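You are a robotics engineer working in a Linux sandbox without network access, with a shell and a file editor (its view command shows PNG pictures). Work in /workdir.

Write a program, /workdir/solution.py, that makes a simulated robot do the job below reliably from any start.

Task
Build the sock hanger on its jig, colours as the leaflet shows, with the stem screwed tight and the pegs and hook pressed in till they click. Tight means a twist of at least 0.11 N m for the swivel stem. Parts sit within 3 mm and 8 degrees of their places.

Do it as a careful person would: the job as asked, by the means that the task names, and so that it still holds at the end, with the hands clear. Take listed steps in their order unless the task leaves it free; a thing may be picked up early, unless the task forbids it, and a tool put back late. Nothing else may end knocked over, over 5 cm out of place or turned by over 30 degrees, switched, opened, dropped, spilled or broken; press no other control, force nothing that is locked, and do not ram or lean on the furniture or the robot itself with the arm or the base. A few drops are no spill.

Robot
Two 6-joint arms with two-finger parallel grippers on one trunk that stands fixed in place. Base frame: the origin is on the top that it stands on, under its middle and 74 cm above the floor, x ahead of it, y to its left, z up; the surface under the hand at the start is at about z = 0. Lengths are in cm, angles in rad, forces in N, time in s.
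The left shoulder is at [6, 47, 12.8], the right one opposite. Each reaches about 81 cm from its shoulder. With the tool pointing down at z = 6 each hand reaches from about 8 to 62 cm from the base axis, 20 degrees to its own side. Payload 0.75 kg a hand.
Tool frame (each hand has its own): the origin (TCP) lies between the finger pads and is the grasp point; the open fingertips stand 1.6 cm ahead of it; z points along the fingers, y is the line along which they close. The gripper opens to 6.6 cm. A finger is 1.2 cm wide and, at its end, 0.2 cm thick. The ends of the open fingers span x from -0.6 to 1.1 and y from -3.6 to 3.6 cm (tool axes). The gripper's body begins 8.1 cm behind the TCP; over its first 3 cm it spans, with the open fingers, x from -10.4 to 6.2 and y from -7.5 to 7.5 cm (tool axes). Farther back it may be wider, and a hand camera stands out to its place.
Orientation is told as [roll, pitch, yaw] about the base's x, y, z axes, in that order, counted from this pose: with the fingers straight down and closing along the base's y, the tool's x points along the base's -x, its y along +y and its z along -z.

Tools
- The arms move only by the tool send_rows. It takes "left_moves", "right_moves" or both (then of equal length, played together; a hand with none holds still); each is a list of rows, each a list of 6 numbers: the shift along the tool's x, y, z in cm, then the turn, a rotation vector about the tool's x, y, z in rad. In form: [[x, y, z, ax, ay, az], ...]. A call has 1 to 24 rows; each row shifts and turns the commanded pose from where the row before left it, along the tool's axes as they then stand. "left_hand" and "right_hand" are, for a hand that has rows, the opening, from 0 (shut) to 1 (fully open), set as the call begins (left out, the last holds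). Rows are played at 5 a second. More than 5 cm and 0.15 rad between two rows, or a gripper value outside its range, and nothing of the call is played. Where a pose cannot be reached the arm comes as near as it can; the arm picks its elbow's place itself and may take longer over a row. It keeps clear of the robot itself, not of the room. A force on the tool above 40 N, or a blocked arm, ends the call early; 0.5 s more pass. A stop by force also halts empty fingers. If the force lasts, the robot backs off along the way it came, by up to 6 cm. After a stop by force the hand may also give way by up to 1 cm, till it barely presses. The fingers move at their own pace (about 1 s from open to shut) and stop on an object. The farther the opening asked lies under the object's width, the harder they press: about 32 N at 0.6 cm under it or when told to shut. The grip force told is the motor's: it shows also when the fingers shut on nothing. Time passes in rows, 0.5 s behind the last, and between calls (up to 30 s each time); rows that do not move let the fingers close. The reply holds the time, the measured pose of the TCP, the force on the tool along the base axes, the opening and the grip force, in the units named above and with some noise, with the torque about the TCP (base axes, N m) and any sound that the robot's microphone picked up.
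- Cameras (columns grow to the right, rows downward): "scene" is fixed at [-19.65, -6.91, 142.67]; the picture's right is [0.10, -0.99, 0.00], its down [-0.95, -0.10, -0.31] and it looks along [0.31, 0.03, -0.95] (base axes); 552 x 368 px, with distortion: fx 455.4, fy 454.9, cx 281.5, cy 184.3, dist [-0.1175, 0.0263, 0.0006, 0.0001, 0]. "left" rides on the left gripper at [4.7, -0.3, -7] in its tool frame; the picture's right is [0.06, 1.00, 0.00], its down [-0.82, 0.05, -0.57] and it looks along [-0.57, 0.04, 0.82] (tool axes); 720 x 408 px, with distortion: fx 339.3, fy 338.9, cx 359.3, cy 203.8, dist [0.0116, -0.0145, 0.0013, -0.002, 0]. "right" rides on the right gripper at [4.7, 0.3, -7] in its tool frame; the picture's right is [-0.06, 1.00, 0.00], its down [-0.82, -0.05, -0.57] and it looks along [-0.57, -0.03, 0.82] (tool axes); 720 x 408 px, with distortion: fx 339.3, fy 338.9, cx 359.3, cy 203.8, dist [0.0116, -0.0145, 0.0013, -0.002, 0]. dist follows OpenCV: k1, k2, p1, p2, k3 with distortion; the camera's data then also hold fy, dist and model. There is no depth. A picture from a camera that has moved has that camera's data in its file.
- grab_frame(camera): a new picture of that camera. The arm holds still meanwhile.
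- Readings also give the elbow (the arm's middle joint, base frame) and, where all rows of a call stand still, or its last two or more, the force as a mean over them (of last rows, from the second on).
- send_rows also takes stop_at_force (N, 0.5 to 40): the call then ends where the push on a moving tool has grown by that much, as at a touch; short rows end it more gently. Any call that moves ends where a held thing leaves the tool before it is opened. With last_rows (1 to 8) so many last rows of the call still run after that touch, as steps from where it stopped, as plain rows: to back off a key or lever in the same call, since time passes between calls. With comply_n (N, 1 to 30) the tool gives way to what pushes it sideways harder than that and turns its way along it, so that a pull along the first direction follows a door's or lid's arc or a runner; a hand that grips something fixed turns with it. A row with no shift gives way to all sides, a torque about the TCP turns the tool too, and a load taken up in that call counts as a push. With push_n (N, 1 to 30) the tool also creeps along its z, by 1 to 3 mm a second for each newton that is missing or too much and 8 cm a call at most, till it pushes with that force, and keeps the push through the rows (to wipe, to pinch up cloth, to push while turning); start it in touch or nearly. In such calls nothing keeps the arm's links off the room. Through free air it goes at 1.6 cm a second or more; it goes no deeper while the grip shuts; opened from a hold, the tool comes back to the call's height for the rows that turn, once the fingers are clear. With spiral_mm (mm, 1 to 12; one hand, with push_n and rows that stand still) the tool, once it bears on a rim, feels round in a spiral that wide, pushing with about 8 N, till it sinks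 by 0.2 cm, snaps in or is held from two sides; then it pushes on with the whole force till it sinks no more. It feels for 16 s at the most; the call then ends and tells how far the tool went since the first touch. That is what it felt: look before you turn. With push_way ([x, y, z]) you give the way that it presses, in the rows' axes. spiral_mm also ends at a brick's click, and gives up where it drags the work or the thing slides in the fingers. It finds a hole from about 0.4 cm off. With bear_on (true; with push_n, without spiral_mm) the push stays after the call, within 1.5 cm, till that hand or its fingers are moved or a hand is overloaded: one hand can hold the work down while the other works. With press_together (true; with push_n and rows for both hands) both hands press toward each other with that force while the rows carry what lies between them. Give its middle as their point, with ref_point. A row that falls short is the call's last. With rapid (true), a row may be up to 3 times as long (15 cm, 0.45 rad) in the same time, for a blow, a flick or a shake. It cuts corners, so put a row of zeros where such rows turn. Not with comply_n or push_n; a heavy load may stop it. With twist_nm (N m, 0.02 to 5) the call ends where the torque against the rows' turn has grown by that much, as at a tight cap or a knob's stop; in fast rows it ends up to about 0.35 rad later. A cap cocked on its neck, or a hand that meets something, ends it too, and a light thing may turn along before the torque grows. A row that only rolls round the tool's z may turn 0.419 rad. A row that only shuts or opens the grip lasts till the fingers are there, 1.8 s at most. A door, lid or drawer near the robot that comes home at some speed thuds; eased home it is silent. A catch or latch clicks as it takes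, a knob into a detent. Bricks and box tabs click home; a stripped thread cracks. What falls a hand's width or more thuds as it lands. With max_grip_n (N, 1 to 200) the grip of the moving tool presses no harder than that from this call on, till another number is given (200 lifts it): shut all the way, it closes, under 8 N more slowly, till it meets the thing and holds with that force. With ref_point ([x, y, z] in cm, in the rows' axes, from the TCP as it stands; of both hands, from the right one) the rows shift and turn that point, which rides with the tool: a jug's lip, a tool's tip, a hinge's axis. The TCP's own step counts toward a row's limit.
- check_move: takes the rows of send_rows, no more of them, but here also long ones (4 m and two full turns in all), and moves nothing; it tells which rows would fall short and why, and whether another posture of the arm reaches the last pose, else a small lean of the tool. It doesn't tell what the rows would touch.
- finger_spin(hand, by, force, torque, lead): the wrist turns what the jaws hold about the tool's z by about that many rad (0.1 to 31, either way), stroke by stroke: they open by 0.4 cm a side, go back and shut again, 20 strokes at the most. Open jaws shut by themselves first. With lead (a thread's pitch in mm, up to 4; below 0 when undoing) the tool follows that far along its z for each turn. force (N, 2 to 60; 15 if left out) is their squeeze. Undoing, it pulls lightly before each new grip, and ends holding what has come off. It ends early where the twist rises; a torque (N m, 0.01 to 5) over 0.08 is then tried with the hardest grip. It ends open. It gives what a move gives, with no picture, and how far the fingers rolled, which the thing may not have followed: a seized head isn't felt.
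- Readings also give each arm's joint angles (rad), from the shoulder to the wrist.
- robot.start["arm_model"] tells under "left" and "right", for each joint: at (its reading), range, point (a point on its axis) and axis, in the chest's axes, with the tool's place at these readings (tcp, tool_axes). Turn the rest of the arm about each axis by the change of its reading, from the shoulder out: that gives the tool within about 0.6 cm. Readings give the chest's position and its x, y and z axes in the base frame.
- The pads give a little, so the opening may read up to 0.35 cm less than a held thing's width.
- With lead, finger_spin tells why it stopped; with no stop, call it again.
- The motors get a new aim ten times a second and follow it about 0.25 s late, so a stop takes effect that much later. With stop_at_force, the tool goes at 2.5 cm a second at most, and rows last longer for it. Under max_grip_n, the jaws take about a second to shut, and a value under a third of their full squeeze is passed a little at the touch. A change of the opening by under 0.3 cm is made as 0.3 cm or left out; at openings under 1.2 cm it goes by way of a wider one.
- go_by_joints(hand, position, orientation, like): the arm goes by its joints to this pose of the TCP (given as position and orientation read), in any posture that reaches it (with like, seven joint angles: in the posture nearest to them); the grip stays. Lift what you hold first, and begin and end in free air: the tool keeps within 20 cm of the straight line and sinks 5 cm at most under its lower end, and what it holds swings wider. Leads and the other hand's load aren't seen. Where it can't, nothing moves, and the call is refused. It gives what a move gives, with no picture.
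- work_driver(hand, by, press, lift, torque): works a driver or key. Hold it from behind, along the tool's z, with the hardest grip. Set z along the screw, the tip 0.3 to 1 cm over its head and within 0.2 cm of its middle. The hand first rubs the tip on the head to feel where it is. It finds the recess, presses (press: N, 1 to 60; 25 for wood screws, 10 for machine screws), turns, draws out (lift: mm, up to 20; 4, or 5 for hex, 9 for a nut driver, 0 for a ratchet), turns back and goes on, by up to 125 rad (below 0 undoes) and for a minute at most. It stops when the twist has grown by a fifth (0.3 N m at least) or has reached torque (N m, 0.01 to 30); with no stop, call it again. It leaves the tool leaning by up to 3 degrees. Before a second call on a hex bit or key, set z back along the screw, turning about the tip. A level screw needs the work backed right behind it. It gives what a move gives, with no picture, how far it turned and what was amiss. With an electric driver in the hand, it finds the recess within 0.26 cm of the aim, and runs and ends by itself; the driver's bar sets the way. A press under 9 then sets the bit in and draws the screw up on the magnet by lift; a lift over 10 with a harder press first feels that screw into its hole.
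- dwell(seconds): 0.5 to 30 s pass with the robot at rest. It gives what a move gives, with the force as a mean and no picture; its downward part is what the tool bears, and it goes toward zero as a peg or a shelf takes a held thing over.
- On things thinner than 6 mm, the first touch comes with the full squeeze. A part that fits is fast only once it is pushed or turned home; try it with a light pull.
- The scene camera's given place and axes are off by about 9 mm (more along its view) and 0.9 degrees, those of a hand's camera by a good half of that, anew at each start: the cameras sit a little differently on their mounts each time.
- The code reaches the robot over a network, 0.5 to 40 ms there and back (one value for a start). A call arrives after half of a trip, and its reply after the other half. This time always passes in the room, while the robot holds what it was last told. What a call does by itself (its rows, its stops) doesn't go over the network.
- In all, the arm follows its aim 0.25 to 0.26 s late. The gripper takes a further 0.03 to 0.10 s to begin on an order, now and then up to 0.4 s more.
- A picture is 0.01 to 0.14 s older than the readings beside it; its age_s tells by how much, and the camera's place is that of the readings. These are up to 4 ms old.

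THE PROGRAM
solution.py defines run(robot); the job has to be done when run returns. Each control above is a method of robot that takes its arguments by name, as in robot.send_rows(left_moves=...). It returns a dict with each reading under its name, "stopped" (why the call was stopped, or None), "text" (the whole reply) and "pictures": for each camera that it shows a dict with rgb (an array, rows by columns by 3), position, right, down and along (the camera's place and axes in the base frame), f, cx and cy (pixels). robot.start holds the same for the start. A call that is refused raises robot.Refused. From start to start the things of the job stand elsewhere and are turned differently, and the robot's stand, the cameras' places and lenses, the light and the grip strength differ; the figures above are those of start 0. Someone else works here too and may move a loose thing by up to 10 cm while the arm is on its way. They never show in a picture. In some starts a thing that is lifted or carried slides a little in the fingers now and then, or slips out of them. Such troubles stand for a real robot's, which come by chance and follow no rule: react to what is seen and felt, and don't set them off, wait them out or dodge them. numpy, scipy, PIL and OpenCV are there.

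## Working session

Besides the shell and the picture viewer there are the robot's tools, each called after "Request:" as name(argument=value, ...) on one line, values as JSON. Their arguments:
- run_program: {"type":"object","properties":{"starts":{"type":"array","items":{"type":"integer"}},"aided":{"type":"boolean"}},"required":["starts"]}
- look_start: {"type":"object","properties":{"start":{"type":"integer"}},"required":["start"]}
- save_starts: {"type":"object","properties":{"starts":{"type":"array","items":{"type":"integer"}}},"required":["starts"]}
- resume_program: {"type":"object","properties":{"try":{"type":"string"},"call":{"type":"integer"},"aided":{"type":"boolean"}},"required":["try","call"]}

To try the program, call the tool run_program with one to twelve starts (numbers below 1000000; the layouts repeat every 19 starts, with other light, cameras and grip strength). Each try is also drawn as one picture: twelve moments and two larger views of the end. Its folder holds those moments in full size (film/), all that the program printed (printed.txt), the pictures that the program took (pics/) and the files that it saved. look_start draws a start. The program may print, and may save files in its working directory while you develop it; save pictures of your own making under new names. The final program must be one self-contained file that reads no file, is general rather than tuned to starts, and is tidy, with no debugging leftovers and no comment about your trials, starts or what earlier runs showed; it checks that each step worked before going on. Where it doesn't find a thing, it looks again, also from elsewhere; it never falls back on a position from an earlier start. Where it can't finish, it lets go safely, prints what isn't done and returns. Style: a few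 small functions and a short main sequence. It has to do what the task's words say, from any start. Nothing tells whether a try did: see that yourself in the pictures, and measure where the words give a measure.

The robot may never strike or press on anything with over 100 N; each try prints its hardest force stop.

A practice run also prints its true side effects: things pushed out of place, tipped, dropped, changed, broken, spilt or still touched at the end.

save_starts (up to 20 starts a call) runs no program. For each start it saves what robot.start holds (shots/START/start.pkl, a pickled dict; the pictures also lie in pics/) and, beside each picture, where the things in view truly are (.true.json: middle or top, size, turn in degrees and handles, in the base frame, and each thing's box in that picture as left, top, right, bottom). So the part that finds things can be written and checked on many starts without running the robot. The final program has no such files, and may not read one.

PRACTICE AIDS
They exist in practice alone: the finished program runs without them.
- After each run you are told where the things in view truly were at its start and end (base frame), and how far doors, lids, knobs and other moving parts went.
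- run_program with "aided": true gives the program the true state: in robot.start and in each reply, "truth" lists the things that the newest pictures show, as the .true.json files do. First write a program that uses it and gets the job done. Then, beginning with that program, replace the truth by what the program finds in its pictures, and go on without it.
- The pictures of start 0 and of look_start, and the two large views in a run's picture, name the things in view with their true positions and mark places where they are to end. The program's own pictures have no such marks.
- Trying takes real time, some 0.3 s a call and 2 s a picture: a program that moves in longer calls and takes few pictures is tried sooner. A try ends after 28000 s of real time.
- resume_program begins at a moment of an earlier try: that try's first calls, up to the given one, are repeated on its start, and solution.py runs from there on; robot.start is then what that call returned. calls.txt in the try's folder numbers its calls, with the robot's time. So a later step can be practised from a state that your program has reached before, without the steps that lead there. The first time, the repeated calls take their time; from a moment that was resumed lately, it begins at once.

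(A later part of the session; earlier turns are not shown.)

```bash
cd /workdir; cat src/e_handling.py
```

```text
# ---------------------------------------------------------------- taking parts up and laying them down

Move = namedtuple("Move", "score room arm q poses width part hold")
Grip = namedtuple("Grip", "alongs opening tilts")  # alongs: how far below the part's origin; tilts in degrees
Stroke = namedtuple("Stroke", "place trailing angle")  # places along a peg; the way, counted from that between them
Drag = namedtuple("Drag", "score stand offset swept")  # swept: the pegs in the stand's way
APPROACH = shift(0, 0, -np.array([10, 6.5, 4, 2, 0]))
BEHIND_TIPS = shift(-.2, 0, -TIP)  # the tool, seen from between its fingertips
AMPLE, ENOUGH = .8, .3  # room round the hand
BENT = 1.05  # an arm whose elbow is straighter than this is hard to steer
MOUNTING_GRIPS = {PEG: Grip([0], 3.3, (50, 57, 64, 70)), STEM: Grip([0], 4.4, (26, 36, 50, 65)),
                  HOOK: Grip([0], 4.2, (26, 36, 50, 65))}
ANY_TILT = (-112, -97, -82, -67, -52, 52, 67, 82, 97, 112)
FREEING_GRIPS = [Grip([0], 3.2, ANY_TILT), Grip((2.4, 3.6, 4.8), 2.2, ANY_TILT)]
STROKES = [*(Stroke(0, 6.9, angle) for angle in (0, -.4, .4, -.9, .9, -1.5, 1.5, -2, 2)),
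           Stroke(5.3, 0, -1.5), Stroke(5.3, 0, 1.5), Stroke(6.4, 0, 0)]
LONGEST_PUSH = 4.5  # after which the peg is looked at again
LEEWAY = 4.0  # how far a stand may be moved from its place
HOLES = (-8, -2.5, 3)  # where a stand has pairs of holes, counted toward the part that it bears


def best(moves):
    return max(filter(None, moves), key=lambda move: move.score, default=None)


def choose(bench, arms, paths, width, solids, costs=0, part=None, holds=None, loaded=False):
    """Of some paths for a hand, the one with the most room less its cost; None if no arm can follow any."""
    shape, moves, steps = hand(width), [], paths.shape[1] - loaded
    lowest = (paths[:, -1, Z, :3] @ shape[:, :3].T - shape[:, 3]).min(1) + paths[:, -1, Z, 3]
    feet = [foot.solids(.2)[0] for foot in bench.fixed if foot.kind is FOOT]
    for arm in arms:
        q, around = arm.joints(paths, slack=.05 * loaded), [*solids, *bench.other(arm).solids(PARK)]
        able = np.flatnonzero((np.abs(np.diff(q, axis=1)) < .5).all((1, 2)) & (lowest > .13))
        price = costs + .04 * norm(q[:, 0] - arm.q, axis=1) + 1.2 * np.maximum(BENT - q[..., 2].min(1), 0)
        price += .4 * sum(norm(q[:, 0] - move.q, axis=1) < .4 for move in bench.failed if move.arm is arm)
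        rooms, checked = np.full(len(q), AMPLE), np.zeros(len(q), int)
        while len(able):  # only the paths that may still win are checked further, from their ends back
            top = able[np.argsort((price - rooms)[able])[:60]]
            if checked[top[0]] == steps:
                k = top[0]
                hold = None if holds is None else holds[k]
                moves.append(Move(rooms[k] - price[k], rooms[k], arm, q[k, 0], paths[k], width, part, hold))
                break
            top = top[checked[top] < steps]
            checked[top] += 1
            angles = q[top, -checked[top]]
            as_read = carry_balls(arm.links(angles + arm.sag)[2], shape)  # where the robot believes its hand to be
            rooms[top] = np.min([rooms[top], clearance(arm.balls(angles, width, loaded), around, AMPLE),
                                 clearance(as_read, feet, AMPLE)], 0)
    return best(moves)


def plan_grasp(bench, part, grip, but=(), later=np.zeros((0, 4, 4))):
    """A move that grips a part, and can then take it through some later poses."""
    spins = np.arange(0, 6.2, np.pi / (2 if part.kind is HOOK else 18))
    along, spin, tilt, depth = grid(grip.alongs, spins, np.radians(grip.tilts), (.9, 1.2))
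    holds = shift(.2, 0, depth) @ turn(Y, np.pi + tilt) @ turn(Z, spin) @ shift(0, 0, along)
    tools = part.pose @ inv(holds)
    good = tools[:, Z, Z] < -.7 + .3 * (part.pose[Z, Z] > .9)
    costs = .5 * (depth - .9) + .8 * np.abs(tools[:, Z, Y]) + .3 * tools[:, Z, Z] + .1 * np.abs(tilt)
    paths = np.concatenate([tools[good, None] @ APPROACH, later @ inv(holds[good, None])], 1)
    solids = bench.solids([part, *but]) + part.solids(-.8)
    return choose(bench, bench.arms, paths, grip.opening, solids, costs[good], part, holds[good])


def pushed(peg, stroke, distances):
    """The frames of a stroke so far along its way, and the peg's poses there as its other end trails."""
    spot, lever = at(peg.pose @ shift(0, 0, -stroke.place)), stroke.trailing - stroke.place
    heading = np.arctan2(-lever * peg.pose[Y, Z], -lever * peg.pose[X, Z]) + stroke.angle
    frames = shift(*spot[:2], .45) @ turn(Z, heading) @ shift(distances, 0, 0)
    swing = stroke.angle - 2 * np.arctan(np.tan(stroke.angle / 2) * np.exp(distances / abs(lever)))
    return frames, frames @ turn(Z, swing) @ inv(frames[0]) @ peg.pose


def useful_strokes(bench, peg):
    """The strokes that take a peg past all but other pegs, with what each gains; the most useful first."""
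    pegs, found = [thing for thing in bench.loose if thing.kind is PEG], []
    for stroke, length in product(STROKES, (2.5, LONGEST_PUSH, 9, 13)):
        poses = pushed(peg, stroke, np.linspace(0, length, 9))[1]
        balls = carry_balls(shift(.4 * UP) @ poses, PEG.balls)
        rooms = clearance(balls, bench.solids(pegs), 4)
        if rooms.min() > min(rooms[0], 0) - .25 and (length <= LONGEST_PUSH or abs(stroke.angle) < 1):
            grasp = plan_grasp(bench, Thing(PEG, None, poses[-1]), FREEING_GRIPS[1], [peg])
            gain = max(grasp.room if grasp else -1, -1) - AMPLE + .1 * rooms[-1] - .02 * length
            gain += .3 * clearance(balls, bench.solids([peg]), 0).min() - .1 * (stroke.place > 6)
            found.append((gain, stroke, min(length, LONGEST_PUSH)))
    return sorted(found, reverse=True)


def onward(tools, along):
    """Paths that come in to the tools' poses, go along and draw back."""
    return np.concatenate([tools[:, None] @ APPROACH, along, along[:, -1:] @ APPROACH[[2, 0]]], 1)


def plan_stroke(bench, peg, frames, end, overhang, gain):
    """A move of the shut fingertips that pushes a peg along the frames, leaning over it by so much at most."""
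    behind, facing, lean, roll = grid(np.arange(.6, 3, .5), AROUND, (.05, .25, .45, .6), np.arange(12) * np.pi / 6)
    tools = shift(-behind, 0, 0) @ turn(Z, facing) @ turn(Y, np.pi - lean) @ turn(Z, roll - facing) @ BEHIND_TIPS
    gap = clearance(carry_balls(frames[0] @ tools, hand(0)[:2 * len(FINGER)]), peg.solids())
    good = (gap > .2) & (gap < .75) & (-tools[:, X, Z] < overhang)
    along = frames[1:] @ (shift(gap, 0, 0) @ tools)[good, None]
    costs = (.2 * lean + .1 * np.abs(np.cos(roll)) + np.maximum(.4 - gap, 0) - gain)[good]
    paths = onward(frames[0] @ tools[good], along)
    return choose(bench, bench.arms, paths, 0, bench.solids([peg]), costs, peg, inv(along[:, -1]) @ end)


def plan_push(bench, peg):
    """A stroke that slides a peg toward where it can be gripped."""
    moves = []
    for gain, stroke, length in useful_strokes(bench, peg):
        if moves and best(moves).score > gain + AMPLE:
            break
        frames, poses = pushed(peg, stroke, np.linspace(0, length, 4))
        rolls = stroke.place == 0 and abs(stroke.angle) > .5  # the round head would jam under a leaning finger
        move = plan_stroke(bench, peg, frames, poses[-1], .2 if rolls else .5, gain)
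        moves += [move] if move and move.room > -ENOUGH else []
    return best(moves)


def useful_drags(bench, peg):
    """The shifts of the nearest stand that give a peg more room and keep the stand near its place."""
    stand = min(bench.all(STAND, "wood"), key=lambda stand: norm(at(stand.pose - peg.pose)))
    block = [BLOCK._replace(pose=stand.pose @ BLOCK.pose)]
    rim = carry_balls(stand.pose, skin([(-7, -11, 11, -5.8, 5.8), (-6.9, -11, 11, -5.8, 5.8)], 2, 0))
    fixed = [solid for thing in bench.fixed + bench.all(LEAFLET, "white") for solid in thing.solids()]
    pegs = [thing for thing in bench.loose if thing.kind is PEG]
    for heading, reach in product(np.arange(0, 6.2, np.pi / 12), (LEEWAY, LEEWAY / 2)):
        offset = at(turn(Z, heading) @ shift(reach, 0, 0)) - bench.dragged.get(stand.pose[Y, 3] > 0, 0)
        steps = shift(np.linspace(0, 1, 5)[:, None] * offset)
        rooms = clearance(carry_balls(steps, rim), fixed)
        gaps_left = {other: clearance(carry_balls(inv(steps) @ other.pose, PEG.balls)[..., None, :], block, 6)
                     for other in pegs}
        swept = [other for other, gap in gaps_left.items() if gap[2:].min() < min(gap[0].min() + .5, .4)]
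        gain = np.mean(gaps_left[peg][-1] - gaps_left[peg][0])
        if gain > .8 and rooms.min() >= min(rooms[0], .8):
            yield Drag(gain - len(swept), stand, offset, swept)


def plan_drag(bench, drag):
    """A move that slides a stand with the fingertips in two of its holes."""
    stand = drag.stand
    borne = [at(inv(stand.pose) @ thing.pose) for thing in bench.loose if thing.kind in (STEM, HOOK)]
    hole, yaw = grid(np.multiply(HOLES, np.sign(min(borne, key=norm, default=[1])[X])), (0, np.pi))
    tools = stand.pose @ shift(hole, 0, -.55) @ turn(Z, yaw) @ turn(Y, np.pi) @ BEHIND_TIPS
    paths = onward(tools, shift(np.linspace(0, 1, 4)[1:, None] * drag.offset) @ tools[:, None])
    return choose(bench, bench.arms, paths, 5.25, bench.solids([stand]), .03 * np.abs(hole) + len(drag.swept), stand)


def worth(move):
    """A move's room, or less if it is awkward, gains little or has failed before."""
    return min(move.room, move.score + .4)


def options(bench, parts):
    """Ways to get at one of the parts, the plainest first: each an action and the moves that would do it."""
    def freeing(pegs):
        return [plan_grasp(bench, peg, grip) for peg in pegs for grip in FREEING_GRIPS]
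    yield "take", [plan_grasp(bench, part, MOUNTING_GRIPS[part.kind]) for part in parts]
    pegs = [part for part in parts if part.kind is PEG]
    yield "free", freeing(pegs)
    beside = [thing for thing in bench.loose if thing.kind is PEG and thing not in parts and
              any(clearance(carry_balls(thing.pose, PEG.balls), part.solids()) < 2.5 for part in parts)]
    yield "free", freeing(beside)
    yield "push", [plan_push(bench, peg) for peg in pegs]
    drag = best(drag for peg in pegs for drag in useful_drags(bench, peg))
    if drag:
        yield "free", freeing(drag.swept)
        yield "push", [plan_drag(bench, drag)]
        beside += [peg for peg in drag.swept if peg not in parts]
    yield "push", [plan_push(bench, peg) for peg in beside]


def plan_pick(bench, parts):
    """What to do first to get one of the parts, and with which move: take it, free a peg, or push something aside."""
    found = []
    for action, moves in options(bench, parts):
        move = best(moves)
        if move and worth(move) > ENOUGH:
            return action, move
        found += [(action, move)] if move and move.room > -ENOUGH else []
    if not found:
        raise Trouble("the part cannot be reached" if parts else "the part was not found")
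    return max(found, key=lambda option: worth(option[1]))


def begin(bench, move):
    bench.move = move
    bench.park(bench.other(move.arm))
    bench.go(move.arm, move.q, move.width)


def aim(bench, kind, colour):
    """Brings a hand to the start of the best move, looks from there and plans anew, till the plan stands."""
    earlier = []
    while len(earlier) < 7:
        action, move = plan_pick(bench, bench.all(kind, colour))
        stands = any(old.arm is move.arm and norm((move.q - old.q)[:5]) < .25 for old in earlier)
        begin(bench, move if stands else move._replace(width=max(move.width, 3.3)))
        if stands:
            return action, move
        bench.check(bench.picture(move.arm))
        earlier.append(move)
    raise Trouble("the looks at the %s %s do not agree" % (colour, kind.name))


def close_on(move):
    """Goes in from the start of a move and grips its part."""
    arm = move.arm
    try:
        arm.trace(move.poses[1:3], .3)
        arm.trace(move.poses[3:5], .15)
        arm.grip(0)
        if arm.width < .3:
            raise Trouble("the fingers missed the %s" % move.part)
    except Trouble:
        back_out(move)
        raise
    arm.load, arm.hold = move.part, move.hold


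def back_out(move):
    move.arm.load = None
    move.arm.grip(move.width)
    move.arm.slide(move.poses[0])


def take(bench, move):
    """Grips the part and draws it clear."""
    close_on(move)
    bench.loose.remove(move.part)
    way_out = plan_lift(bench, move.arm)
    if way_out is None or way_out.room < -.5:
        back_out(move)
        raise Trouble("the %s cannot be lifted" % move.part)
    lift(way_out)


def lift(move):
    move.arm.trace(move.poses[[2, 4]], .45)
    move.arm.slide(move.poses[-1])


def plan_lift(bench, arm):
    """A move that raises what has been gripped, first drawing it sideways if something overhangs it."""
    tool = arm.tool()
    heading, pull, back, twist = grid(np.arange(16) * np.pi / 8, (0, 1, 2.5, 4, 6), (0, .5, 1), np.arange(-2, 3) * .3)
    aside = pull[:, None] * np.c_[np.cos(heading), np.sin(heading), 0 * pull]
    rise = UP - back[:, None] * (UP + tool[:3, Z])
    steps = [shift(at(tool) + up * rise + share * aside) @ turn(Z, share * twist) @ shift(-at(tool))
             for up, share in ((0, 0), (1, .3), (2, .7), (3, 1), (4.5, 1), (6, 1), (7.5, 1), (10, 1))]
    paths = np.stack(steps, 1) @ tool
    rooms = clearance(carry_balls(paths[:, 3:] @ arm.hold, arm.load.kind.balls), bench.solids(), 1.5)
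    costs = .03 * pull + .1 * back + .2 * np.abs(twist) + .6 * (1.5 - rooms.min(1))  # a held part may hang lower
    return choose(bench, [arm], paths, arm.width, bench.solids(), costs, loaded=True)


def lay_down(bench, arm):
    """Lays the held part on a free spot of the table, where it is easy to take again."""
    part, grip = arm.load, MOUNTING_GRIPS[arm.load.kind]
    x, y, yaw = grid(np.arange(12, 56, 3), np.arange(-45, 46, 3), AROUND)
    rests = shift(x, y, .1) @ turn(Z, yaw) @ part.kind.rests[0]
    again = rests @ turn(Z, np.pi) @ inv(shift(.2, 0, .9) @ turn(Y, np.pi + np.radians(grip.tilts[1])))
    good = clearance(carry_balls(rests, part.kind.balls), bench.solids()) > 2.9
    good &= np.isfinite(arm.joints(again[:, None] @ APPROACH)).all((1, 2))
    rests, again = rests[good], again[good]
    rooms = clearance(carry_balls(again, hand(4)), bench.solids())
    costs = .015 * norm(at(rests) - at(arm.tool()), axis=1) - .3 * rooms
    k, spin, pitch = grid(np.argsort(costs)[:40], np.arange(0, 6.2, np.pi / 12), (0, .15, .4, .8))
    foot = shift(part.kind.balls[part.kind.balls[:, Z].argmin(), :3])
    tools = rests[k.astype(int)] @ foot @ turn(Y, pitch) @ inv(foot) @ turn(Z, spin) @ inv(arm.hold)
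    costs = costs[k.astype(int)] + 2 * np.abs(tools[:, Z, Y]) + 4 * pitch + .3 * tools[:, Z, Z]
    paths = shift(0, 0, np.array([10, 5, 1.5, 0])) @ tools[:, None]
    move = choose(bench, [arm], paths, grip.opening, bench.solids(), costs)
    if move is None:
        raise Trouble("no place was found to lay the %s down" % part)
    begin(bench, move._replace(width=None))
    with suppress(Trouble):
        arm.trace(move.poses[2:], .25)
    bench.loose.append(let_go(arm))
    arm.slide(move.poses[0])


def let_go(arm):
    """Opens the fingers. Returns the part, with the pose that it was left in."""
    part, part.pose = arm.load, arm.tool() @ arm.hold
    arm.grip(MOUNTING_GRIPS[part.kind].opening)
    arm.load = None
    return part


def push(bench, move):
    """Makes a stroke, giving it up where the fingertips are held back, and looks at what it did."""
    arm, thing = move.arm, move.part
    try:
        arm.trace(move.poses[1:3], .3)
        arm.trace(move.poses[3:5], .15)
        sag = arm.sag
        for pose in move.poses[5:8]:
            with suppress(Stopped):
                arm.slide(pose, .4, stop_at_force=20)
            if norm(at(arm.tool() - pose)) > .7:
                arm.sag = sag
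                break
    finally:
        arm.slide(arm.tool() @ APPROACH[0])
    if thing.kind is STAND:
        side = thing.pose[Y, 3] > 0
        bench.dragged[side] = bench.dragged.get(side, 0) + at(move.poses[7] - move.poses[4])
        return bench.survey()
    before, thing.pose = carry(thing.pose, PEG.inside), move.poses[7] @ move.hold
    for view in bench.look_down(carry(thing.pose, PEG.inside[[0, -3]])[:, :2]):
        bench.check(view)
    if any(norm(carry(peg.pose, PEG.inside) - before, axis=1).max() < 1 for peg in bench.all(PEG, thing.colour)):
        bench.failed.append(move)


def fetch(bench, kind, colour):
    """Takes up a part with a grip that it can be mounted with. Returns the arm that holds it."""
    for _ in range(10):
        action, move = aim(bench, kind, colour)
        if action == "push":
            push(bench, move)
            continue
        take(bench, move)
        if action == "take":
            return move.arm
        lay_down(bench, move.arm)
    raise Trouble("no %s %s could be got free" % (colour, kind.name))
```

```bash
cd /workdir; cat src/f_job.py; cat dev/shim.py; cat dev/ol.sh dev/lg.sh dev/ed.py
```

```text
# ---------------------------------------------------------------- building the hanger

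Seat = namedtuple("Seat", "kind colour x y")
HOME = {PEG: 9.1, STEM: 12.5, HOOK: 15.3}  # heights of the parts' origins: when home,
ENTERED = {PEG: 12.7, STEM: 13.1, HOOK: 15.8}  # when set in far enough to be let go,
DIPPED = {PEG: 14.2, STEM: 13.3, HOOK: 16.0}  # when in but not yet caught,
HOVER = {PEG: 16.7, STEM: 15.3, HOOK: 17.9}  # and when clear above their seats
PIVOT, UPRIGHT = 8.0, .97  # the height at which a peg may tip in its eye; the cosine of the most lean put up with
TIGHT = .2  # N m as read: the twist asked for, and the wrist's own friction


def seat_pose(bench, seat, height):
    return bench.ring @ shift(seat.x, seat.y, height)


def read_leaflet(bench):
    """The parts' seats in the leaflet's order, with the colours that its view from above gives the eyes."""
    sheet = bench.all(LEAFLET, "white")[0].pose @ shift(0, -15.1, -6.05) @ turn(Y, -np.pi / 2)
    x, y, scale = grid(*[np.arange(-3, 3, .15)] * 2, (.34, .354, .37))
    places = sheet @ shift(x, y, 0) @ (np.eye(4) * np.c_[scale, scale, 0 * scale, 1 + 0 * scale][:, None])
    for arm in sorted(bench.arms, key=lambda arm: norm(arm.shoulder - at(sheet))):
        bench.park(bench.other(arm))
        facing = np.arctan2(sheet[Y, Z], sheet[X, Z])
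        for view in bench.look(arm, cameras(at(sheet), facing + np.array([-.3, 0, .3]), (.6, .8, 1), (17, 20, 24))):
            match = ring_match(view, places, 1.5)
            eyes = carry(places[match.argmax()], EYES)
            red, yellow = (evidence([view], colour, eyes, 1.5)[0].reshape(3, 4).mean(1) for colour in ("red", "yellow"))
            colours = np.where(red > .3, "red", np.where(yellow > .3, "yellow", "white")).tolist()
            if match.max() > .25 and len(set(colours)) == 3:
                pegs = [Seat(PEG, colours[k // 4], x, y) for k, (x, y, _) in enumerate(EYES)]
                return pegs + [Seat(STEM, "black", 0, 0), Seat(HOOK, "blue", 0, 0)]
    raise Trouble("the leaflet could not be read")


def watch(bench, arm, backdrop, covers=()):
    """Measures with the other hand's camera how the part lies in the fingers, where it can only slide and swing."""
    part, tool, view = arm.load, arm.tool(), bench.picture(backdrop.arm)
    view.keep_new(part.colour, backdrop)
    view.fill_gaps(part.colour)
    near, far = sorted(arm.fingers(), key=lambda points: norm(points.mean(0) - at(view.pose)))
    for points in (near, *covers, *[far] * (part.colour in ("white", "black"))):
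        view.hide(points)
    x, z, swing = grid(*[np.arange(-1.2, 1.3, .15)] * 2, np.arange(-1.2, 1.25, .05))
    poses = tool @ shift(at(arm.hold)) @ shift(x, 0, z) @ turn(Y, swing) @ shift(-at(arm.hold)) @ arm.hold
    shade, seen = evidence([view], part.colour, carry(poses, part.kind.body))
    part.pose = poses[np.argmax((shade - .5 * seen).mean(1) - .04 * np.hypot(x, z) - .08 * np.abs(swing))]
    part.refine([view], (.3, 0, .3, 0, .1, 0), tool, (2.5, 1.3))
    shade, seen = evidence([view], part.colour, carry(part.pose, part.kind.body))
    if shade.sum() < .55 * seen.sum() or seen.mean() < .1:
        raise Trouble("the %s is not seen in the fingers" % part)
    arm.hold = inv(tool) @ part.pose


def inspect(bench, seat):
    """Looks at a seat from two sides, and notes whether its part stands in it, and how high."""
    views, part = [], Thing(seat.kind, seat.colour, seat_pose(bench, seat, ENTERED[seat.kind]))
    bench.placed[seat] = part
    for arm in bench.arms:
        bench.park(bench.other(arm))
        views += bench.look_across(arm, part, arm.sign * np.arange(.3, 2.5, .2))
    for view in views:
        view.maps = {"white": view.colour("shaded white"), "black": view.colour("jet")}
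        view.fill_gaps(part.colour)
    bench.all(LEAFLET, "white")[0].hide_in(views)
    heights, turns = np.arange(HOME[seat.kind] - .4, ENTERED[seat.kind] + 1.5, .1), np.arange(0, 6.2, np.pi / 12)
    height, side, lean, spin = grid(heights, turns, (0, .3, .45, .6) if seat.kind is PEG else [0], AROUND[:4])
    tipped = seat_pose(bench, seat, PIVOT) @ turn(Z, side) @ turn(Y, lean * (height > 10.5))
    poses = tipped @ turn(Z, spin) @ shift(0, 0, height - PIVOT)
    part.pose = poses[np.argmax(part.match(views, poses)[0] - .2 * lean)]
    part.refine(views, (.1, .1, .3, .02, .02, .2) if part.pose[Z, Z] > UPRIGHT else (.4, .4, .4, .1, .1, .2))
    if part.match(views)[0] < .4:
        del bench.placed[seat]


def upright(bench, seat, pose, height):
    """The pose, turned as little as can be, that stands upright over the seat."""
    righted = from_row(np.r_[0, 0, 0, np.cross(pose[:3, Z], UP)]) @ pose
    return shift(at(seat_pose(bench, seat, height)) - at(righted)) @ righted


def holding(bench, arm, seat, height):
    """The tool's pose that holds its part upright over the seat."""
    return upright(bench, seat, arm.tool() @ arm.hold, height) @ inv(arm.hold)


def come_near(bench, arm, seat):
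    """Brings the held part near its seat, and the other hand's camera to the side. Returns that camera's view."""
    heights = np.array([HOVER[seat.kind], ENTERED[seat.kind]])
    spins = np.arange(.5, 24) * np.pi / 12
    paths = seat_pose(bench, seat, heights) @ turn(Z, spins)[:, None] @ inv(arm.hold)
    paths = np.concatenate([shift(0, 0, 3) @ paths[:, :1] @ shift(0, 0, -6), paths], 1)
    costs = .3 * np.abs(paths[:, 1, X, Y]) * (seat.colour == "white")  # or it would be seen against the leaflet
    costs += .07 * np.cos(8 * spins)  # a peg that stands square to the ring tips easily
    move = choose(bench, [arm], paths, 4.4, bench.solids(), costs)
    if move is None or move.room < ENOUGH:
        raise Trouble("the %s cannot be brought to its seat as it is held" % arm.load)
    begin(bench, move._replace(width=None))
    tool, askew = move.poses[1], np.tile(np.arange(-1.2, 1.3, .2), 2)
    sides = np.arctan2(tool[Y, Y], tool[X, Y]) + np.repeat([0, np.pi], len(askew) // 2) + askew
    arm.load.pose = tool @ arm.hold
    for view in bench.look_across(bench.other(arm), arm.load, sides, arm.solids(arm.joints(tool)), askew ** 2):
        arm.trace([tool], .3)
        return view
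    raise Trouble("the %s cannot be looked at" % arm.load)


def off_seat(bench, part, seat):
    """How far the part's axis strays from its seat's."""
    return norm(carry(inv(seat_pose(bench, seat, 0)) @ part.pose, part.kind.balls[:, :3] * UP)[:, :2], axis=1).max()


def set_in(bench, arm, seat):
    """Sets the held part into its seat. It must be seen to be in before it catches, for then it would lift the ring."""
    part = arm.load
    eye = at(seat_pose(bench, seat, np.repeat([6.5, RING_TOP], 8)) @ turn(Z, np.tile(AROUND, 2)) @ shift(1.4, 0, 0))
    for _ in range(4):
        backdrop = come_near(bench, arm, seat)
        watch(bench, arm, backdrop)
        if part.pose[Z, Z] < UPRIGHT:
            continue
        poses = [holding(bench, arm, seat, height) for height in np.linspace(HOVER[seat.kind], DIPPED[seat.kind], 3)]
        with suppress(Trouble):
            arm.trace(poses[:1], .2)
            arm.trace(poses[1:], .15)
        with suppress(Trouble):
            watch(bench, arm, backdrop, [eye] * (seat.kind is PEG))
            if off_seat(bench, part, seat) < .6 and part.pose[Z, 3] < DIPPED[seat.kind] + .6:
                break
        arm.slide(poses[0], .6)
    else:
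        raise Trouble("the %s does not go into its seat" % part)
    with suppress(Trouble):
        arm.trace([shift(0, 0, ENTERED[seat.kind] - DIPPED[seat.kind]) @ poses[-1]], .25)
    leave(bench, arm, seat)


def leave(bench, arm, seat):
    """Lets go of the part in its seat, and takes the hand away."""
    bench.placed[seat] = let_go(arm)
    heading, rise, back = grid(AROUND, (1, 3, 4), (0, 2.5, 4))
    goals = shift(np.cos(heading) * .3, np.sin(heading) * .3, rise) @ arm.tool() @ shift(0, 0, -back)
    paths = np.array([between(arm.tool(), goal, 3) for goal in goals[rise + back > 3]])
    move = choose(bench, [arm], paths, arm.width, bench.solids(), -.02 * (rise + back)[rise + back > 3])
    if move is None:
        raise Trouble("the hand cannot be drawn back from the %s" % bench.placed[seat])
    arm.slide(move.poses[-1])


def press_peg(bench, seat):
    """Presses a peg home with the shut fingertips."""
    peg = bench.placed[seat]
    facing, lean, roll = grid(AROUND, (0, .15, .3, .45), AROUND)
    tools = turn(Z, facing) @ turn(Y, np.pi - lean) @ turn(Z, roll) @ BEHIND_TIPS
    corners = carry(tools, grid((-.42, .82), (-.6, .6), [TIP]).T)
    weights = np.exp(-corners[..., 2:] / .05)
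    tools = shift(-(weights * corners).sum(1) / weights.sum(1)) @ tools  # with the place that touches at the origin
    heights = np.array([peg.pose[Z, 3] + 3, peg.pose[Z, 3] + .8, HOME[PEG]]) + .7
    paths = seat_pose(bench, seat, heights) @ tools[:, None]
    move = choose(bench, bench.arms, paths, .8, bench.solids([peg]), 2 * lean)
    if move is None or move.room < ENOUGH:
        raise Trouble("the %s cannot be reached from above" % peg)
    begin(bench, move)
    move.arm.trace(move.poses[1:2], .15)
    try:
        move.arm.press(move.poses[2])
    finally:
        move.arm.slide(move.poses[0])


def grip_again(bench, part, goal):
    """Grips a part where it stands in its seat, so that it can be brought to a goal. Returns the move."""
    move = plan_grasp(bench, part, MOUNTING_GRIPS[part.kind], later=between(part.pose, goal, 3))
    if move is None or move.room < 0:
        raise Trouble("the %s cannot be reached in its seat" % part)
    begin(bench, move)
    close_on(move)
    return move


def stand_up(bench, seat):
    """Rights a peg that has tipped over in its eye, and turns it a little."""
    peg = bench.placed[seat]
    height = PIVOT + norm(at(peg.pose - seat_pose(bench, seat, PIVOT)))
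    move = grip_again(bench, peg, upright(bench, seat, peg.pose, height) @ turn(Z, .25))
    try:
        move.arm.trace(move.poses[5:], .2)
    finally:
        leave(bench, move.arm, seat)


def press_hook(bench, seat):
    """Grips the hook where it stands on the stem, and presses it home."""
    hook = bench.placed[seat]
    arm = grip_again(bench, hook, upright(bench, seat, hook.pose, HOME[HOOK])).arm
    try:
        arm.press(holding(bench, arm, seat, HOME[HOOK]))
    finally:
        leave(bench, arm, seat)


def stroke(bench, arm, seat, squeeze):
    """Winds the open hand back, grips the stem and turns it on. Returns whether it is tight."""
    roll = -arm.sign * np.eye(6)[5]
    arm.follow([arm.q - (arm.q @ roll + 2.6) * roll])
    arm.trace([upright(bench, seat, arm.tool() @ turn(Y, np.pi), HOME[STEM] + 1.1) @ turn(Y, np.pi)], .12)
    try:
        arm.grip(0, max_grip_n=squeeze)
        if abs(arm.width - 2.5) > .3:
            raise Trouble("the stem is not between the fingers")
        with suppress(Stopped):
            arm.play([arm.aim + 5 * roll], twist_nm=TIGHT - .05)
        arm.play(arm.aim + np.array([.05, .1, .15, .15])[:, None] * roll)
        return abs(arm.reply[arm.side + "_ft_torque"][Z]) > TIGHT
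    finally:
        arm.grip(4.2, max_grip_n=200)


def tighten_stem(bench, seat):
    """Screws the stem down by strokes of the wrist, with a grip that slips before the thread comes to harm."""
    paths = seat_pose(bench, seat, HOME[STEM] + np.array([5, 3, 1.1])) @ (turn(Z, AROUND) @ turn(Y, np.pi))[:, None]
    move = choose(bench, bench.arms, paths, 4.2, bench.solids([bench.placed[seat]]))
    if move is None:
        raise Trouble("the stem cannot be reached from above")
    begin(bench, move)
    move.arm.trace(move.poses[1:])
    try:
        tight = any(stroke(bench, move.arm, seat, squeeze) for squeeze in (22, 22, 22, 22, 22, 26, 30))
    finally:
        move.arm.slide(shift(0, 0, 4) @ move.arm.tool())
    if not tight:
        raise Trouble("the stem does not come tight")


def make_fast(bench, seat):
    """Screws the stem tight, or presses a peg or the hook in unless it has clicked already."""
    if seat.kind is STEM:
        tighten_stem(bench, seat)
        inspect(bench, seat)
        if seat not in bench.placed or abs(bench.placed[seat].pose[Z, 3] - HOME[STEM]) > .35:
            raise Trouble("the stem is not seen to be home")
        return
    if seat.kind is PEG and bench.placed[seat].pose[Z, Z] < UPRIGHT:
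        stand_up(bench, seat)
    if not any(arm.clicked for arm in bench.arms):
        (press_peg if seat.kind is PEG else press_hook)(bench, seat)
    if not any(arm.clicked for arm in bench.arms):
        raise Trouble("the %s did not click" % bench.placed[seat])
    bench.placed[seat].pose[Z, 3] = HOME[seat.kind]


def mount(bench, seat):
    """Puts a part into its seat and makes it fast. A second try begins with a fresh look at everything."""
    if bench.begun == seat:
        inspect(bench, seat)
        bench.survey()
    bench.begun = seat
    if seat not in bench.placed:
        for arm in bench.arms:
            arm.clicked = False
        set_in(bench, fetch(bench, seat.kind, seat.colour), seat)
    make_fast(bench, seat)


def prepare(bench):
    """Finds the ring and the things round it. Returns the seats, in the leaflet's order."""
    if bench.ring is None:
        calibrate(bench)
    bench.survey()
    return read_leaflet(bench)


def clear_hands(bench):
    """Lays down what the hands still hold, and parks them."""
    for arm in bench.arms:
        if arm.load:
            arm.grip(0)
            if arm.width > .3:
                lay_down(bench, arm)
        arm.load = None
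    for arm in bench.arms:
        try:
            bench.park(arm)
        except NoWay:
            for way_out in filter(None, [plan_lift(bench, arm)]):
                lift(way_out)
            bench.park(arm)
        arm.settle()


def persist(bench, step, *details, tries=8):
    """Does a step; after trouble, clears the hands and tries again."""
    for attempt in range(tries):
        try:
            if attempt:
                clear_hands(bench)
            return step(bench, *details)
        except (Trouble, bench.robot.Refused) as trouble:
            print("Trouble:", trouble)
            bench.failed += [bench.move] if bench.move else []
    raise Trouble("given up after %d tries" % tries)


def run(robot):
    bench, todo = Bench(robot), None
    try:
        todo = persist(bench, prepare)
        while todo:
            persist(bench, mount, todo[0])
            todo.pop(0)
        print("The hanger is built.")
    except Trouble as trouble:
        left = ", ".join("%s %s" % (seat.colour, seat.kind.name) for seat in todo) if todo else "the whole hanger"
        print("Not done (%s): %s" % (trouble, left))
    with suppress(Trouble):
        persist(bench, clear_hands, tries=2)


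# ======== dev shim
import pickle as _pk, time as _tm, traceback as _tb
np.set_printoptions(linewidth=220, suppress=True, precision=2)
_F = open('log.txt', 'w', buffering=1); _D = dict(views=[], calls=0, depth=0, bench=None, truth=[], events=[], last={})
def _log(*a): print(' ' * _D['depth'] + ' '.join(str(x) for x in a), file=_F)
def _fmt(x):
    if isinstance(x, Move): return 'Move(%s room %.2f score %.2f w%s to %s z%s q%s %s)' % (x.arm.side, x.room, x.score, x.width, at(x.poses[-1]), x.poses[-1][:3, 2], x.q, _fmt(x.part))
    if isinstance(x, Thing): return '%s@%s%s' % (x, at(x.pose), x.pose[:3, 2])
    if isinstance(x, Arm): return x.side
    if isinstance(x, Bench): return ''
    if isinstance(x, Seat): return '%s %s(%.1f,%.1f)' % (x.colour, x.kind.name, x.x, x.y)
    if isinstance(x, Kind): return x.name
    if isinstance(x, View): return 'view%d' % x.n
    if isinstance(x, (tuple, list)): return '[' + ' '.join(_fmt(y) for y in x[:5]) + ']'
    if isinstance(x, np.ndarray) and x.size > 8: return 'arr'
    return str(x)
def _W():
    b = _D['bench']; r = [t for t in _D['ring0']]
    return b.ring @ inv(shift(r[0], r[1], 0)) if r and b.ring is not None else np.eye(4)
def _err(t):
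    mid = {'peg': -3.1, 'stem': -.6, 'hook': 3.2, 'stand': -3.1}.get(t.kind.name)
    T = [x for x in _D['truth'] if x['name'].endswith(t.kind.name)]
    if mid is None or not T: return ''
    c = at(inv(_W()) @ t.pose @ shift(0, 0, mid)); x = min(T, key=lambda x: norm(x['centre'] - c))
    return 'TRUE-EST %s tilt %s/%.0f' % (x['centre'] - c, x['tilt'], np.degrees(np.arccos(t.pose[2, 2].clip(-1, 1)))) if norm(x['centre'] - c) < 8 else 'TRUE?'
def _state():
    b = _D['bench']; f = lambda t: (t.kind.name, t.colour, t.pose)
    return dict(loose=[f(t) for t in b.loose], placed=[(k.x, k.y, *f(t)) for k, t in b.placed.items()], ring=b.ring, unseen=bool(b.unseen),
                arms={a.side: dict(q=a.q, aim=a.aim, sag=a.sag, width=a.width, errors=a.errors, table_tone=a.table_tone, mount=a.mount, hold=a.hold, load=a.load and f(a.load)) for a in b.arms})
def _wrap(owner, name, after=None):
    f = getattr(owner, name) if owner else globals()[name]
    def g(*a, **k):
        _log('>', name, *[_fmt(x) for x in a], 'call', _D['calls'], 'ev', len(_D['events'])); _D['depth'] += 1; t = _tm.process_time()
        _D['events'].append(dict(name=name, call=_D['calls'], view=len(_D['views']), state=_state(), args=[_fmt(x) for x in a]))
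        try: r = f(*a, **k)
        except Exception as e:
            _D['depth'] -= 1; _log('!!', name, repr(e)[:200]); raise
        _D['depth'] -= 1; x = after(r, *a) if after else ''
        if r is not None or x: _log('<', name, '' if r is None else _fmt(r), x or '', 'cpu %.1f' % (_tm.process_time() - t))
        return r
    setattr(owner, name, g) if owner else globals().__setitem__(name, g)
def _list(r, b, *a): return ''.join('\n' + ' ' * 12 + _fmt(t) for t in b.loose)
for _n in 'calibrate read_leaflet mount fetch take lay_down push come_near set_in leave press_peg stand_up press_hook tighten_stem stroke clear_hands'.split(): _wrap(None, _n)
_wrap(None, 'plan_pick', lambda r, *a: _err(r[1].part)); _wrap(Bench, 'survey', _list); _wrap(Bench, 'find_things'); _wrap(Bench, 'check', lambda r, b, v: str([len(b.all(PEG, c)) for c in ('red', 'white', 'yellow')]))
_wrap(None, 'watch', lambda r, b, a, *v: '%s hold %s %s %s' % (_fmt(a.load), at(a.hold), a.hold[:3, 2], _err(a.load))); _wrap(Arm, 'press')
_wrap(None, 'inspect', lambda r, b, s: _fmt(b.placed[s]) + ' ' + _err(b.placed[s]) if s in b.placed else 'EMPTY'); _wrap(None, 'plan_lift', lambda r, b, a: str(at(r.poses[-1]) - at(r.poses[0])) if r else 'NONE')
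_m = Thing.match
def _match(self, views, poses=None):
    r = _m(self, views, poses)
    if poses is None and _D['events'][-1]['name'] in ('watch', 'inspect'): _log('match', self, '%.2f seen %.2f' % r)
    return r
Thing.match = _match
_pic = Bench.picture
def _picture(self, arm):
    v = _pic(self, arm); v.n = len(_D['views']); _log('pic', v.n, arm.side, 'call', _D['calls'], at(v.pose))
    _D['views'].append(dict(v.__dict__, rgb=cv2.imencode('.jpg', v.rgb, [1, 97, cv2.IMWRITE_JPEG_SAMPLING_FACTOR, cv2.IMWRITE_JPEG_SAMPLING_FACTOR_444])[1], clear=None, maps={}, arm=arm.side, width=arm.width, truth=_D['truth'], call=_D['calls'])); return v
Bench.picture = _picture
_sl = Arm.slide
def _slide(self, goal, *a, **k):
    try: return _sl(self, goal, *a, **k)
    finally: _log('   miss', at(self.tool()) - at(goal))
Arm.slide = _slide
class _Robot:
    def __init__(s, r): s.r, s.start, s.Refused = r, r.start, r.Refused
    def seen(s, r):
        _D['calls'] += 1
        if r.get('pictures') and 'truth' in r:
            _D['truth'] = r['truth']
            for t in r['truth']:
                if t['name'] == 'hanger ring' and not _D['ring0']: _D['ring0'] = t['centre']
        return r
    def go_by_joints(s, **k):
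        r = s.seen(s.r.go_by_joints(**k)); _log(' .', _D['calls'], 'go_by_joints'); return r
    def grab_frame(s, **k): return s.seen(s.r.grab_frame(**k))
    def send_rows(s, **k):
        r = s.seen(s.r.send_rows(**k)); side = 'left' if 'left_moves' in k else 'right'; a = _D['bench'].arms[side == 'right']; a.read(r)
        _log(' .', _D['calls'], r['time_s'], side[0], len(k[side + '_moves']), at(a.tool()), 'F', r[side + '_wrist_force'], 'Tz', r[side + '_ft_torque'][2], 'w', r[side + '_width'], r[side + '_grasp_force'], 'q', a.q[3:], ('HEARD %s' % r['heard']) if r.get('heard') else '', ('STOP ' + r['stopped']) if r['stopped'] else '')
        odd = [l for l in r['text'].split('\n') if l.strip() and not l.startswith(('time_s', 'left_', 'right_', 'left joints', 'right joints', 'chest', 'heard', 'stops so', 'stopped'))]
        if odd: _log('TEXT', odd)
        return r
_init = Bench.__init__
def _binit(self, robot):
    _D['bench'] = self; _D['ring0'] = []; _init(self, robot)
    if globals().get('_SETUP'): _SETUP(self)
Bench.__init__ = _binit
_run = run
def run(robot):
    t = _tm.time()
    try: _run(_Robot(robot))
    except Exception: _log(_tb.format_exc()); print(_tb.format_exc()[-700:])
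    finally:
        _pk.dump(dict(views=_D['views'], events=_D['events'], state=_state(), W=_W()), open('dump.pkl', 'wb'))
        print('calls', _D['calls'], 'pics', len(_D['views']), 'real %.0f cpu %.0f' % (_tm.time() - t, _tm.process_time()))
#!/bin/sh
# short outline: one line per mount
for r in "$@"; do echo "== $r"; awk '
/^> mount/{printf "\n%s %s c%s:",$3,$4,$(NF-2)}
/^> clear_hands/{printf " [clear]"}
/> (take|push|lay_down|set_in|press_peg|tighten_stem|survey|stroke|inspect|leave) /{n=$2; printf " %s",n; if(n=="take"||n=="push") printf "(%s %s c%s)",substr($3,6,1),$5,$(NF-2)}
/> watch /{printf " w"}
/> press /{printf " P"}
/HEARD/{printf " *%s*",$NF}
/^ *!! /{m=$0; sub(/^ *!! [a-z_]+ /,"",m); if(m!=last) printf " !!{c%s %s}",c,substr(m,9,48); last=m}
$1=="."{c=$2; last=""}' /workdir/runs/$r/log.txt; echo; done
#!/bin/sh
# lg.sh RUN from to : log lines between two call numbers (all detail);  lg.sh RUN : outline
f=$(ls -d /workdir/runs/$1)/log.txt
if [ -z "$2" ]; then grep -vE '^ *(\. [0-9]+ |miss|pic |match |[a-z]+ (peg|stem|hook|stand|leaflet)@)' $f | sed 's/  */ /g' | cut -c1-${W:-170}
else awk -v a=$2 -v b=$3 '$1=="."{c=$2} c>=a&&c<=b' $f | sed 's/  */ /g' | awk '$1=="miss"{printf " %s",$0;next}{printf "\n%s",substr($0,1,'${W:-170}')}'; echo; fi
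class Ed:
    def __init__(s,p): s.p='/workdir/'+p;s.s=open(s.p).read()
    def rep(s,a,b):
        assert s.s.count(a)>=1,a
        s.s=s.s.replace(a,b);s.w()
    def cut(s,a,b,new):
        i=s.s.index(a);j=s.s.index(b,i) if b else len(s.s);s.s=s.s[:i]+new+s.s[j:];s.w()
    def w(s): open(s.p,'w').write(s.s)
A,B,C,D,E,F=[Ed('src/'+n+'.py') for n in 'a_base b_vision c_things d_bench e_handling f_job'.split()];S=Ed('dev/shim.py')
```

```bash
cd /workdir; ls runs | tail -15; cat dev/lib.py; cat dev/t_see.py; for r in runs/053*; do echo $r; grep -n "is not where" $r/log.txt | head -20; done
```

```text
050_start66
051_start66
052_start66
053_start76
053_start78
053_start81
053_start83
053_start85
053_start86
053_start88
053_start89
053_start90
053_start92
053_start93
053_start94
import glob,pickle,time,sys,json
src=''.join(open(f).read() for f in sorted(glob.glob('/workdir/src/[a-y]_*.py')))
open('/workdir/tmp/full.py','w').write(src)
exec(compile(src,'/workdir/tmp/full.py','exec'))
np.set_printoptions(linewidth=200,suppress=True,precision=2)
class Rb: pass
def stub(s=0):
    r=Rb();r.start=pickle.load(open(f'/workdir/shots/{s}/start.pkl','rb'));return r
def tile(ims,cols,name='a'):
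    ims=list(ims)
    while len(ims)%cols: ims.append(ims[0]*0)
    cv2.imwrite(f'/workdir/tmp/{name}.png',np.vstack([np.hstack(ims[k:k+cols]) for k in range(0,len(ims),cols)]))
def load(run,name='views.pkl',remask=True):
    d=pickle.load(open(sorted(glob.glob(f'/workdir/runs/{run}/{name}'))[-1],'rb'));r=stub(0);arms={}
    for side,a in d['arms'].items():
        arms[side]=Arm(r,side);arms[side].__dict__.update(a)
    V=[]
    for x in d['views']:
        v=View.__new__(View);v.__dict__.update(x);v.arm=A=arms[x['arm']];V.append(v);A.q=v.q
        if remask:
            v.clear=np.pad(np.ones(np.subtract(v.size[::-1], 6), np.uint8), 3)
            for p in A.fingers(): v.hide(p)
    return V,arms,d
def truth(s):
    T={}
    for f in glob.glob(f'/workdir/shots/{s%19}/pics/*.true.json'):
        for t in json.load(open(f))['things']: T[(t['name'],tuple(t['centre']))]=t
    return list(T.values())
PAL=dict(blue=(255,120,0),red=(0,0,255),yellow=(0,255,255),white=(255,255,255),wood=(30,90,130),black=(160,0,160))
def draw(v,things,scale=1):
    im=v.rgb[...,::-1].copy();im=cv2.resize(im,None,fx=scale,fy=scale,interpolation=cv2.INTER_AREA if scale<1 else cv2.INTER_CUBIC)
    for t in things:
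        for p in t.kind.pieces: cv2.polylines(im,[(((hull(v.project(carry(t.pose,p)))+.5)*scale-.5).clip(-3000,3000)*8).astype(np.int32)],True,(255,0,255),1,cv2.LINE_AA,3)
    return im
def scatter(x,y,g=None,title='',size=(300,250)):
    im=np.full((size[1],size[0],3),255,np.uint8);a,b=np.abs(x).max()*1.05+1e-9,np.abs(y).max()*1.05+1e-9
    cv2.line(im,(0,size[1]//2),(size[0],size[1]//2),(200,)*3);cv2.line(im,(size[0]//2,0),(size[0]//2,size[1]),(200,)*3);cv2.rectangle(im,(0,0),(size[0]-1,size[1]-1),(0,0,0))
    C=np.random.default_rng(0).integers(0,220,(500,3))
    for k,(u,v) in enumerate(zip(x,y)): cv2.circle(im,(int((u/a+1)/2*size[0]),int((1-v/b)/2*size[1])),2,C[0 if g is None else int(g[k])].tolist(),-1)
    cv2.putText(im,'%s x%.3g y%.3g'%(title,a,b),(3,12),0,.42,(0,0,0));return im
KINDS={k.name:k for k in (PEG,STEM,HOOK,STAND,LEAFLET)}
class Dump:
    def __init__(s,run):
        s.d=d=pickle.load(open(glob.glob(f'/workdir/runs/{run}/dump.pkl')[0],'rb'));s.b=s.bench(d['state']);s.W=d['W'];s.ev=d['events']
    def bench(s,st):
        if isinstance(st,int): st=s.ev[st]['state']
        b=Bench(stub(0));T=lambda x:Thing(KINDS[x[0]],x[1],x[2].copy())
        b.ring=st['ring'];b.loose=[T(x) for x in st['loose']];b.unseen=UNSEEN if st['unseen'] else []
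        b.placed={Seat(KINDS[x[2]],x[3],x[0],x[1]):T(x[2:]) for x in st['placed']}
        if b.ring is not None: b.fixed.append(Thing(JIG,None,b.ring))
        for a in b.arms:
            a.__dict__.update(st['arms'][a.side]);a.load=a.load and T(a.load)
        return b
    def view(s,n):
        x=s.d['views'][n];v=View.__new__(View);v.__dict__.update(x);v.rgb=cv2.imdecode(x['rgb'],1);v.arm=s.b.arms[x['arm']=='right'];v.maps={};v.n=n;v.uncover();return v
    def true(s,v,name):
        return [carry(s.W,np.array([t['centre']]))[0] for t in v.truth if t['name'].endswith(name)]
def crop(v,p,im,size=(300,300),scale=1):
    c=v.project(np.array([p]))[0];M=np.array([[scale,0,size[0]/2-scale*c[0]],[0,scale,size[1]/2-scale*c[1]]]);return cv2.warpAffine(im,M,size,flags=cv2.INTER_CUBIC)
# crops of all views since a given view showing a place: t_see.py RUN ev x y firstview lastview
exec(open('/workdir/dev/lib.py').read())
run,ev=sys.argv[1],int(sys.argv[2]);p=np.array([float(sys.argv[3]),float(sys.argv[4]),1]);D_=Dump(run);b=D_.bench(ev);ims=[]
for n in range(int(sys.argv[5]),int(sys.argv[6])+1):
    v=D_.view(n);u=v.project(p[None])[0]
    if (u>10).all() and (u<np.array(v.size)-10).all() and v.clear[int(u[1]),int(u[0])] and norm(at(v.pose)-p)<48:
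        s=norm(at(v.pose)-p)/339*18
        im=crop(v,p,draw(v,[t for t in b.loose]),(300,300),s);cv2.putText(im,str(n),(3,14),0,.5,(255,255,255));ims.append(im)
        T=[t for t in D_.true(v,'peg')];T=min(T,key=lambda t:norm(t-p)) if T else None
print(T,[at(t.pose@shift(0,0,-3.1)) for t in b.loose if t.kind is PEG and norm(at(t.pose)-p)<6])
tile(ims[:12],4)
runs/053_start76
runs/053_start78
891:  !! check Trouble('the wood stand is not where it was')
892: !! fetch Trouble('the wood stand is not where it was')
893:!! mount Trouble('the wood stand is not where it was')
runs/053_start81
1564:  !! check Trouble('the wood stand is not where it was')
1565: !! fetch Trouble('the wood stand is not where it was')
1566:!! mount Trouble('the wood stand is not where it was')
runs/053_start83
runs/053_start85
1184:  !! check Trouble('the wood stand is not where it was')
1185: !! fetch Trouble('the wood stand is not where it was')
1186:!! mount Trouble('the wood stand is not where it was')
1662:  !! check Trouble('the wood stand is not where it was')
1663: !! fetch Trouble('the wood stand is not where it was')
1664:!! mount Trouble('the wood stand is not where it was')
runs/053_start86
runs/053_start88
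runs/053_start89
runs/053_start90
runs/053_start92
runs/053_start93
1008:  !! check Trouble('the wood stand is not where it was')
1009: !! fetch Trouble('the wood stand is not where it was')
1010:!! mount Trouble('the wood stand is not where it was')
1090:  !! check Trouble('the wood stand is not where it was')
1091: !! fetch Trouble('the wood stand is not where it was')
1092:!! mount Trouble('the wood stand is not where it was')
runs/053_start94
312:  !! check Trouble('the wood stand is not where it was')
313: !! fetch Trouble('the wood stand is not where it was')
314:!! mount Trouble('the wood stand is not where it was')
```

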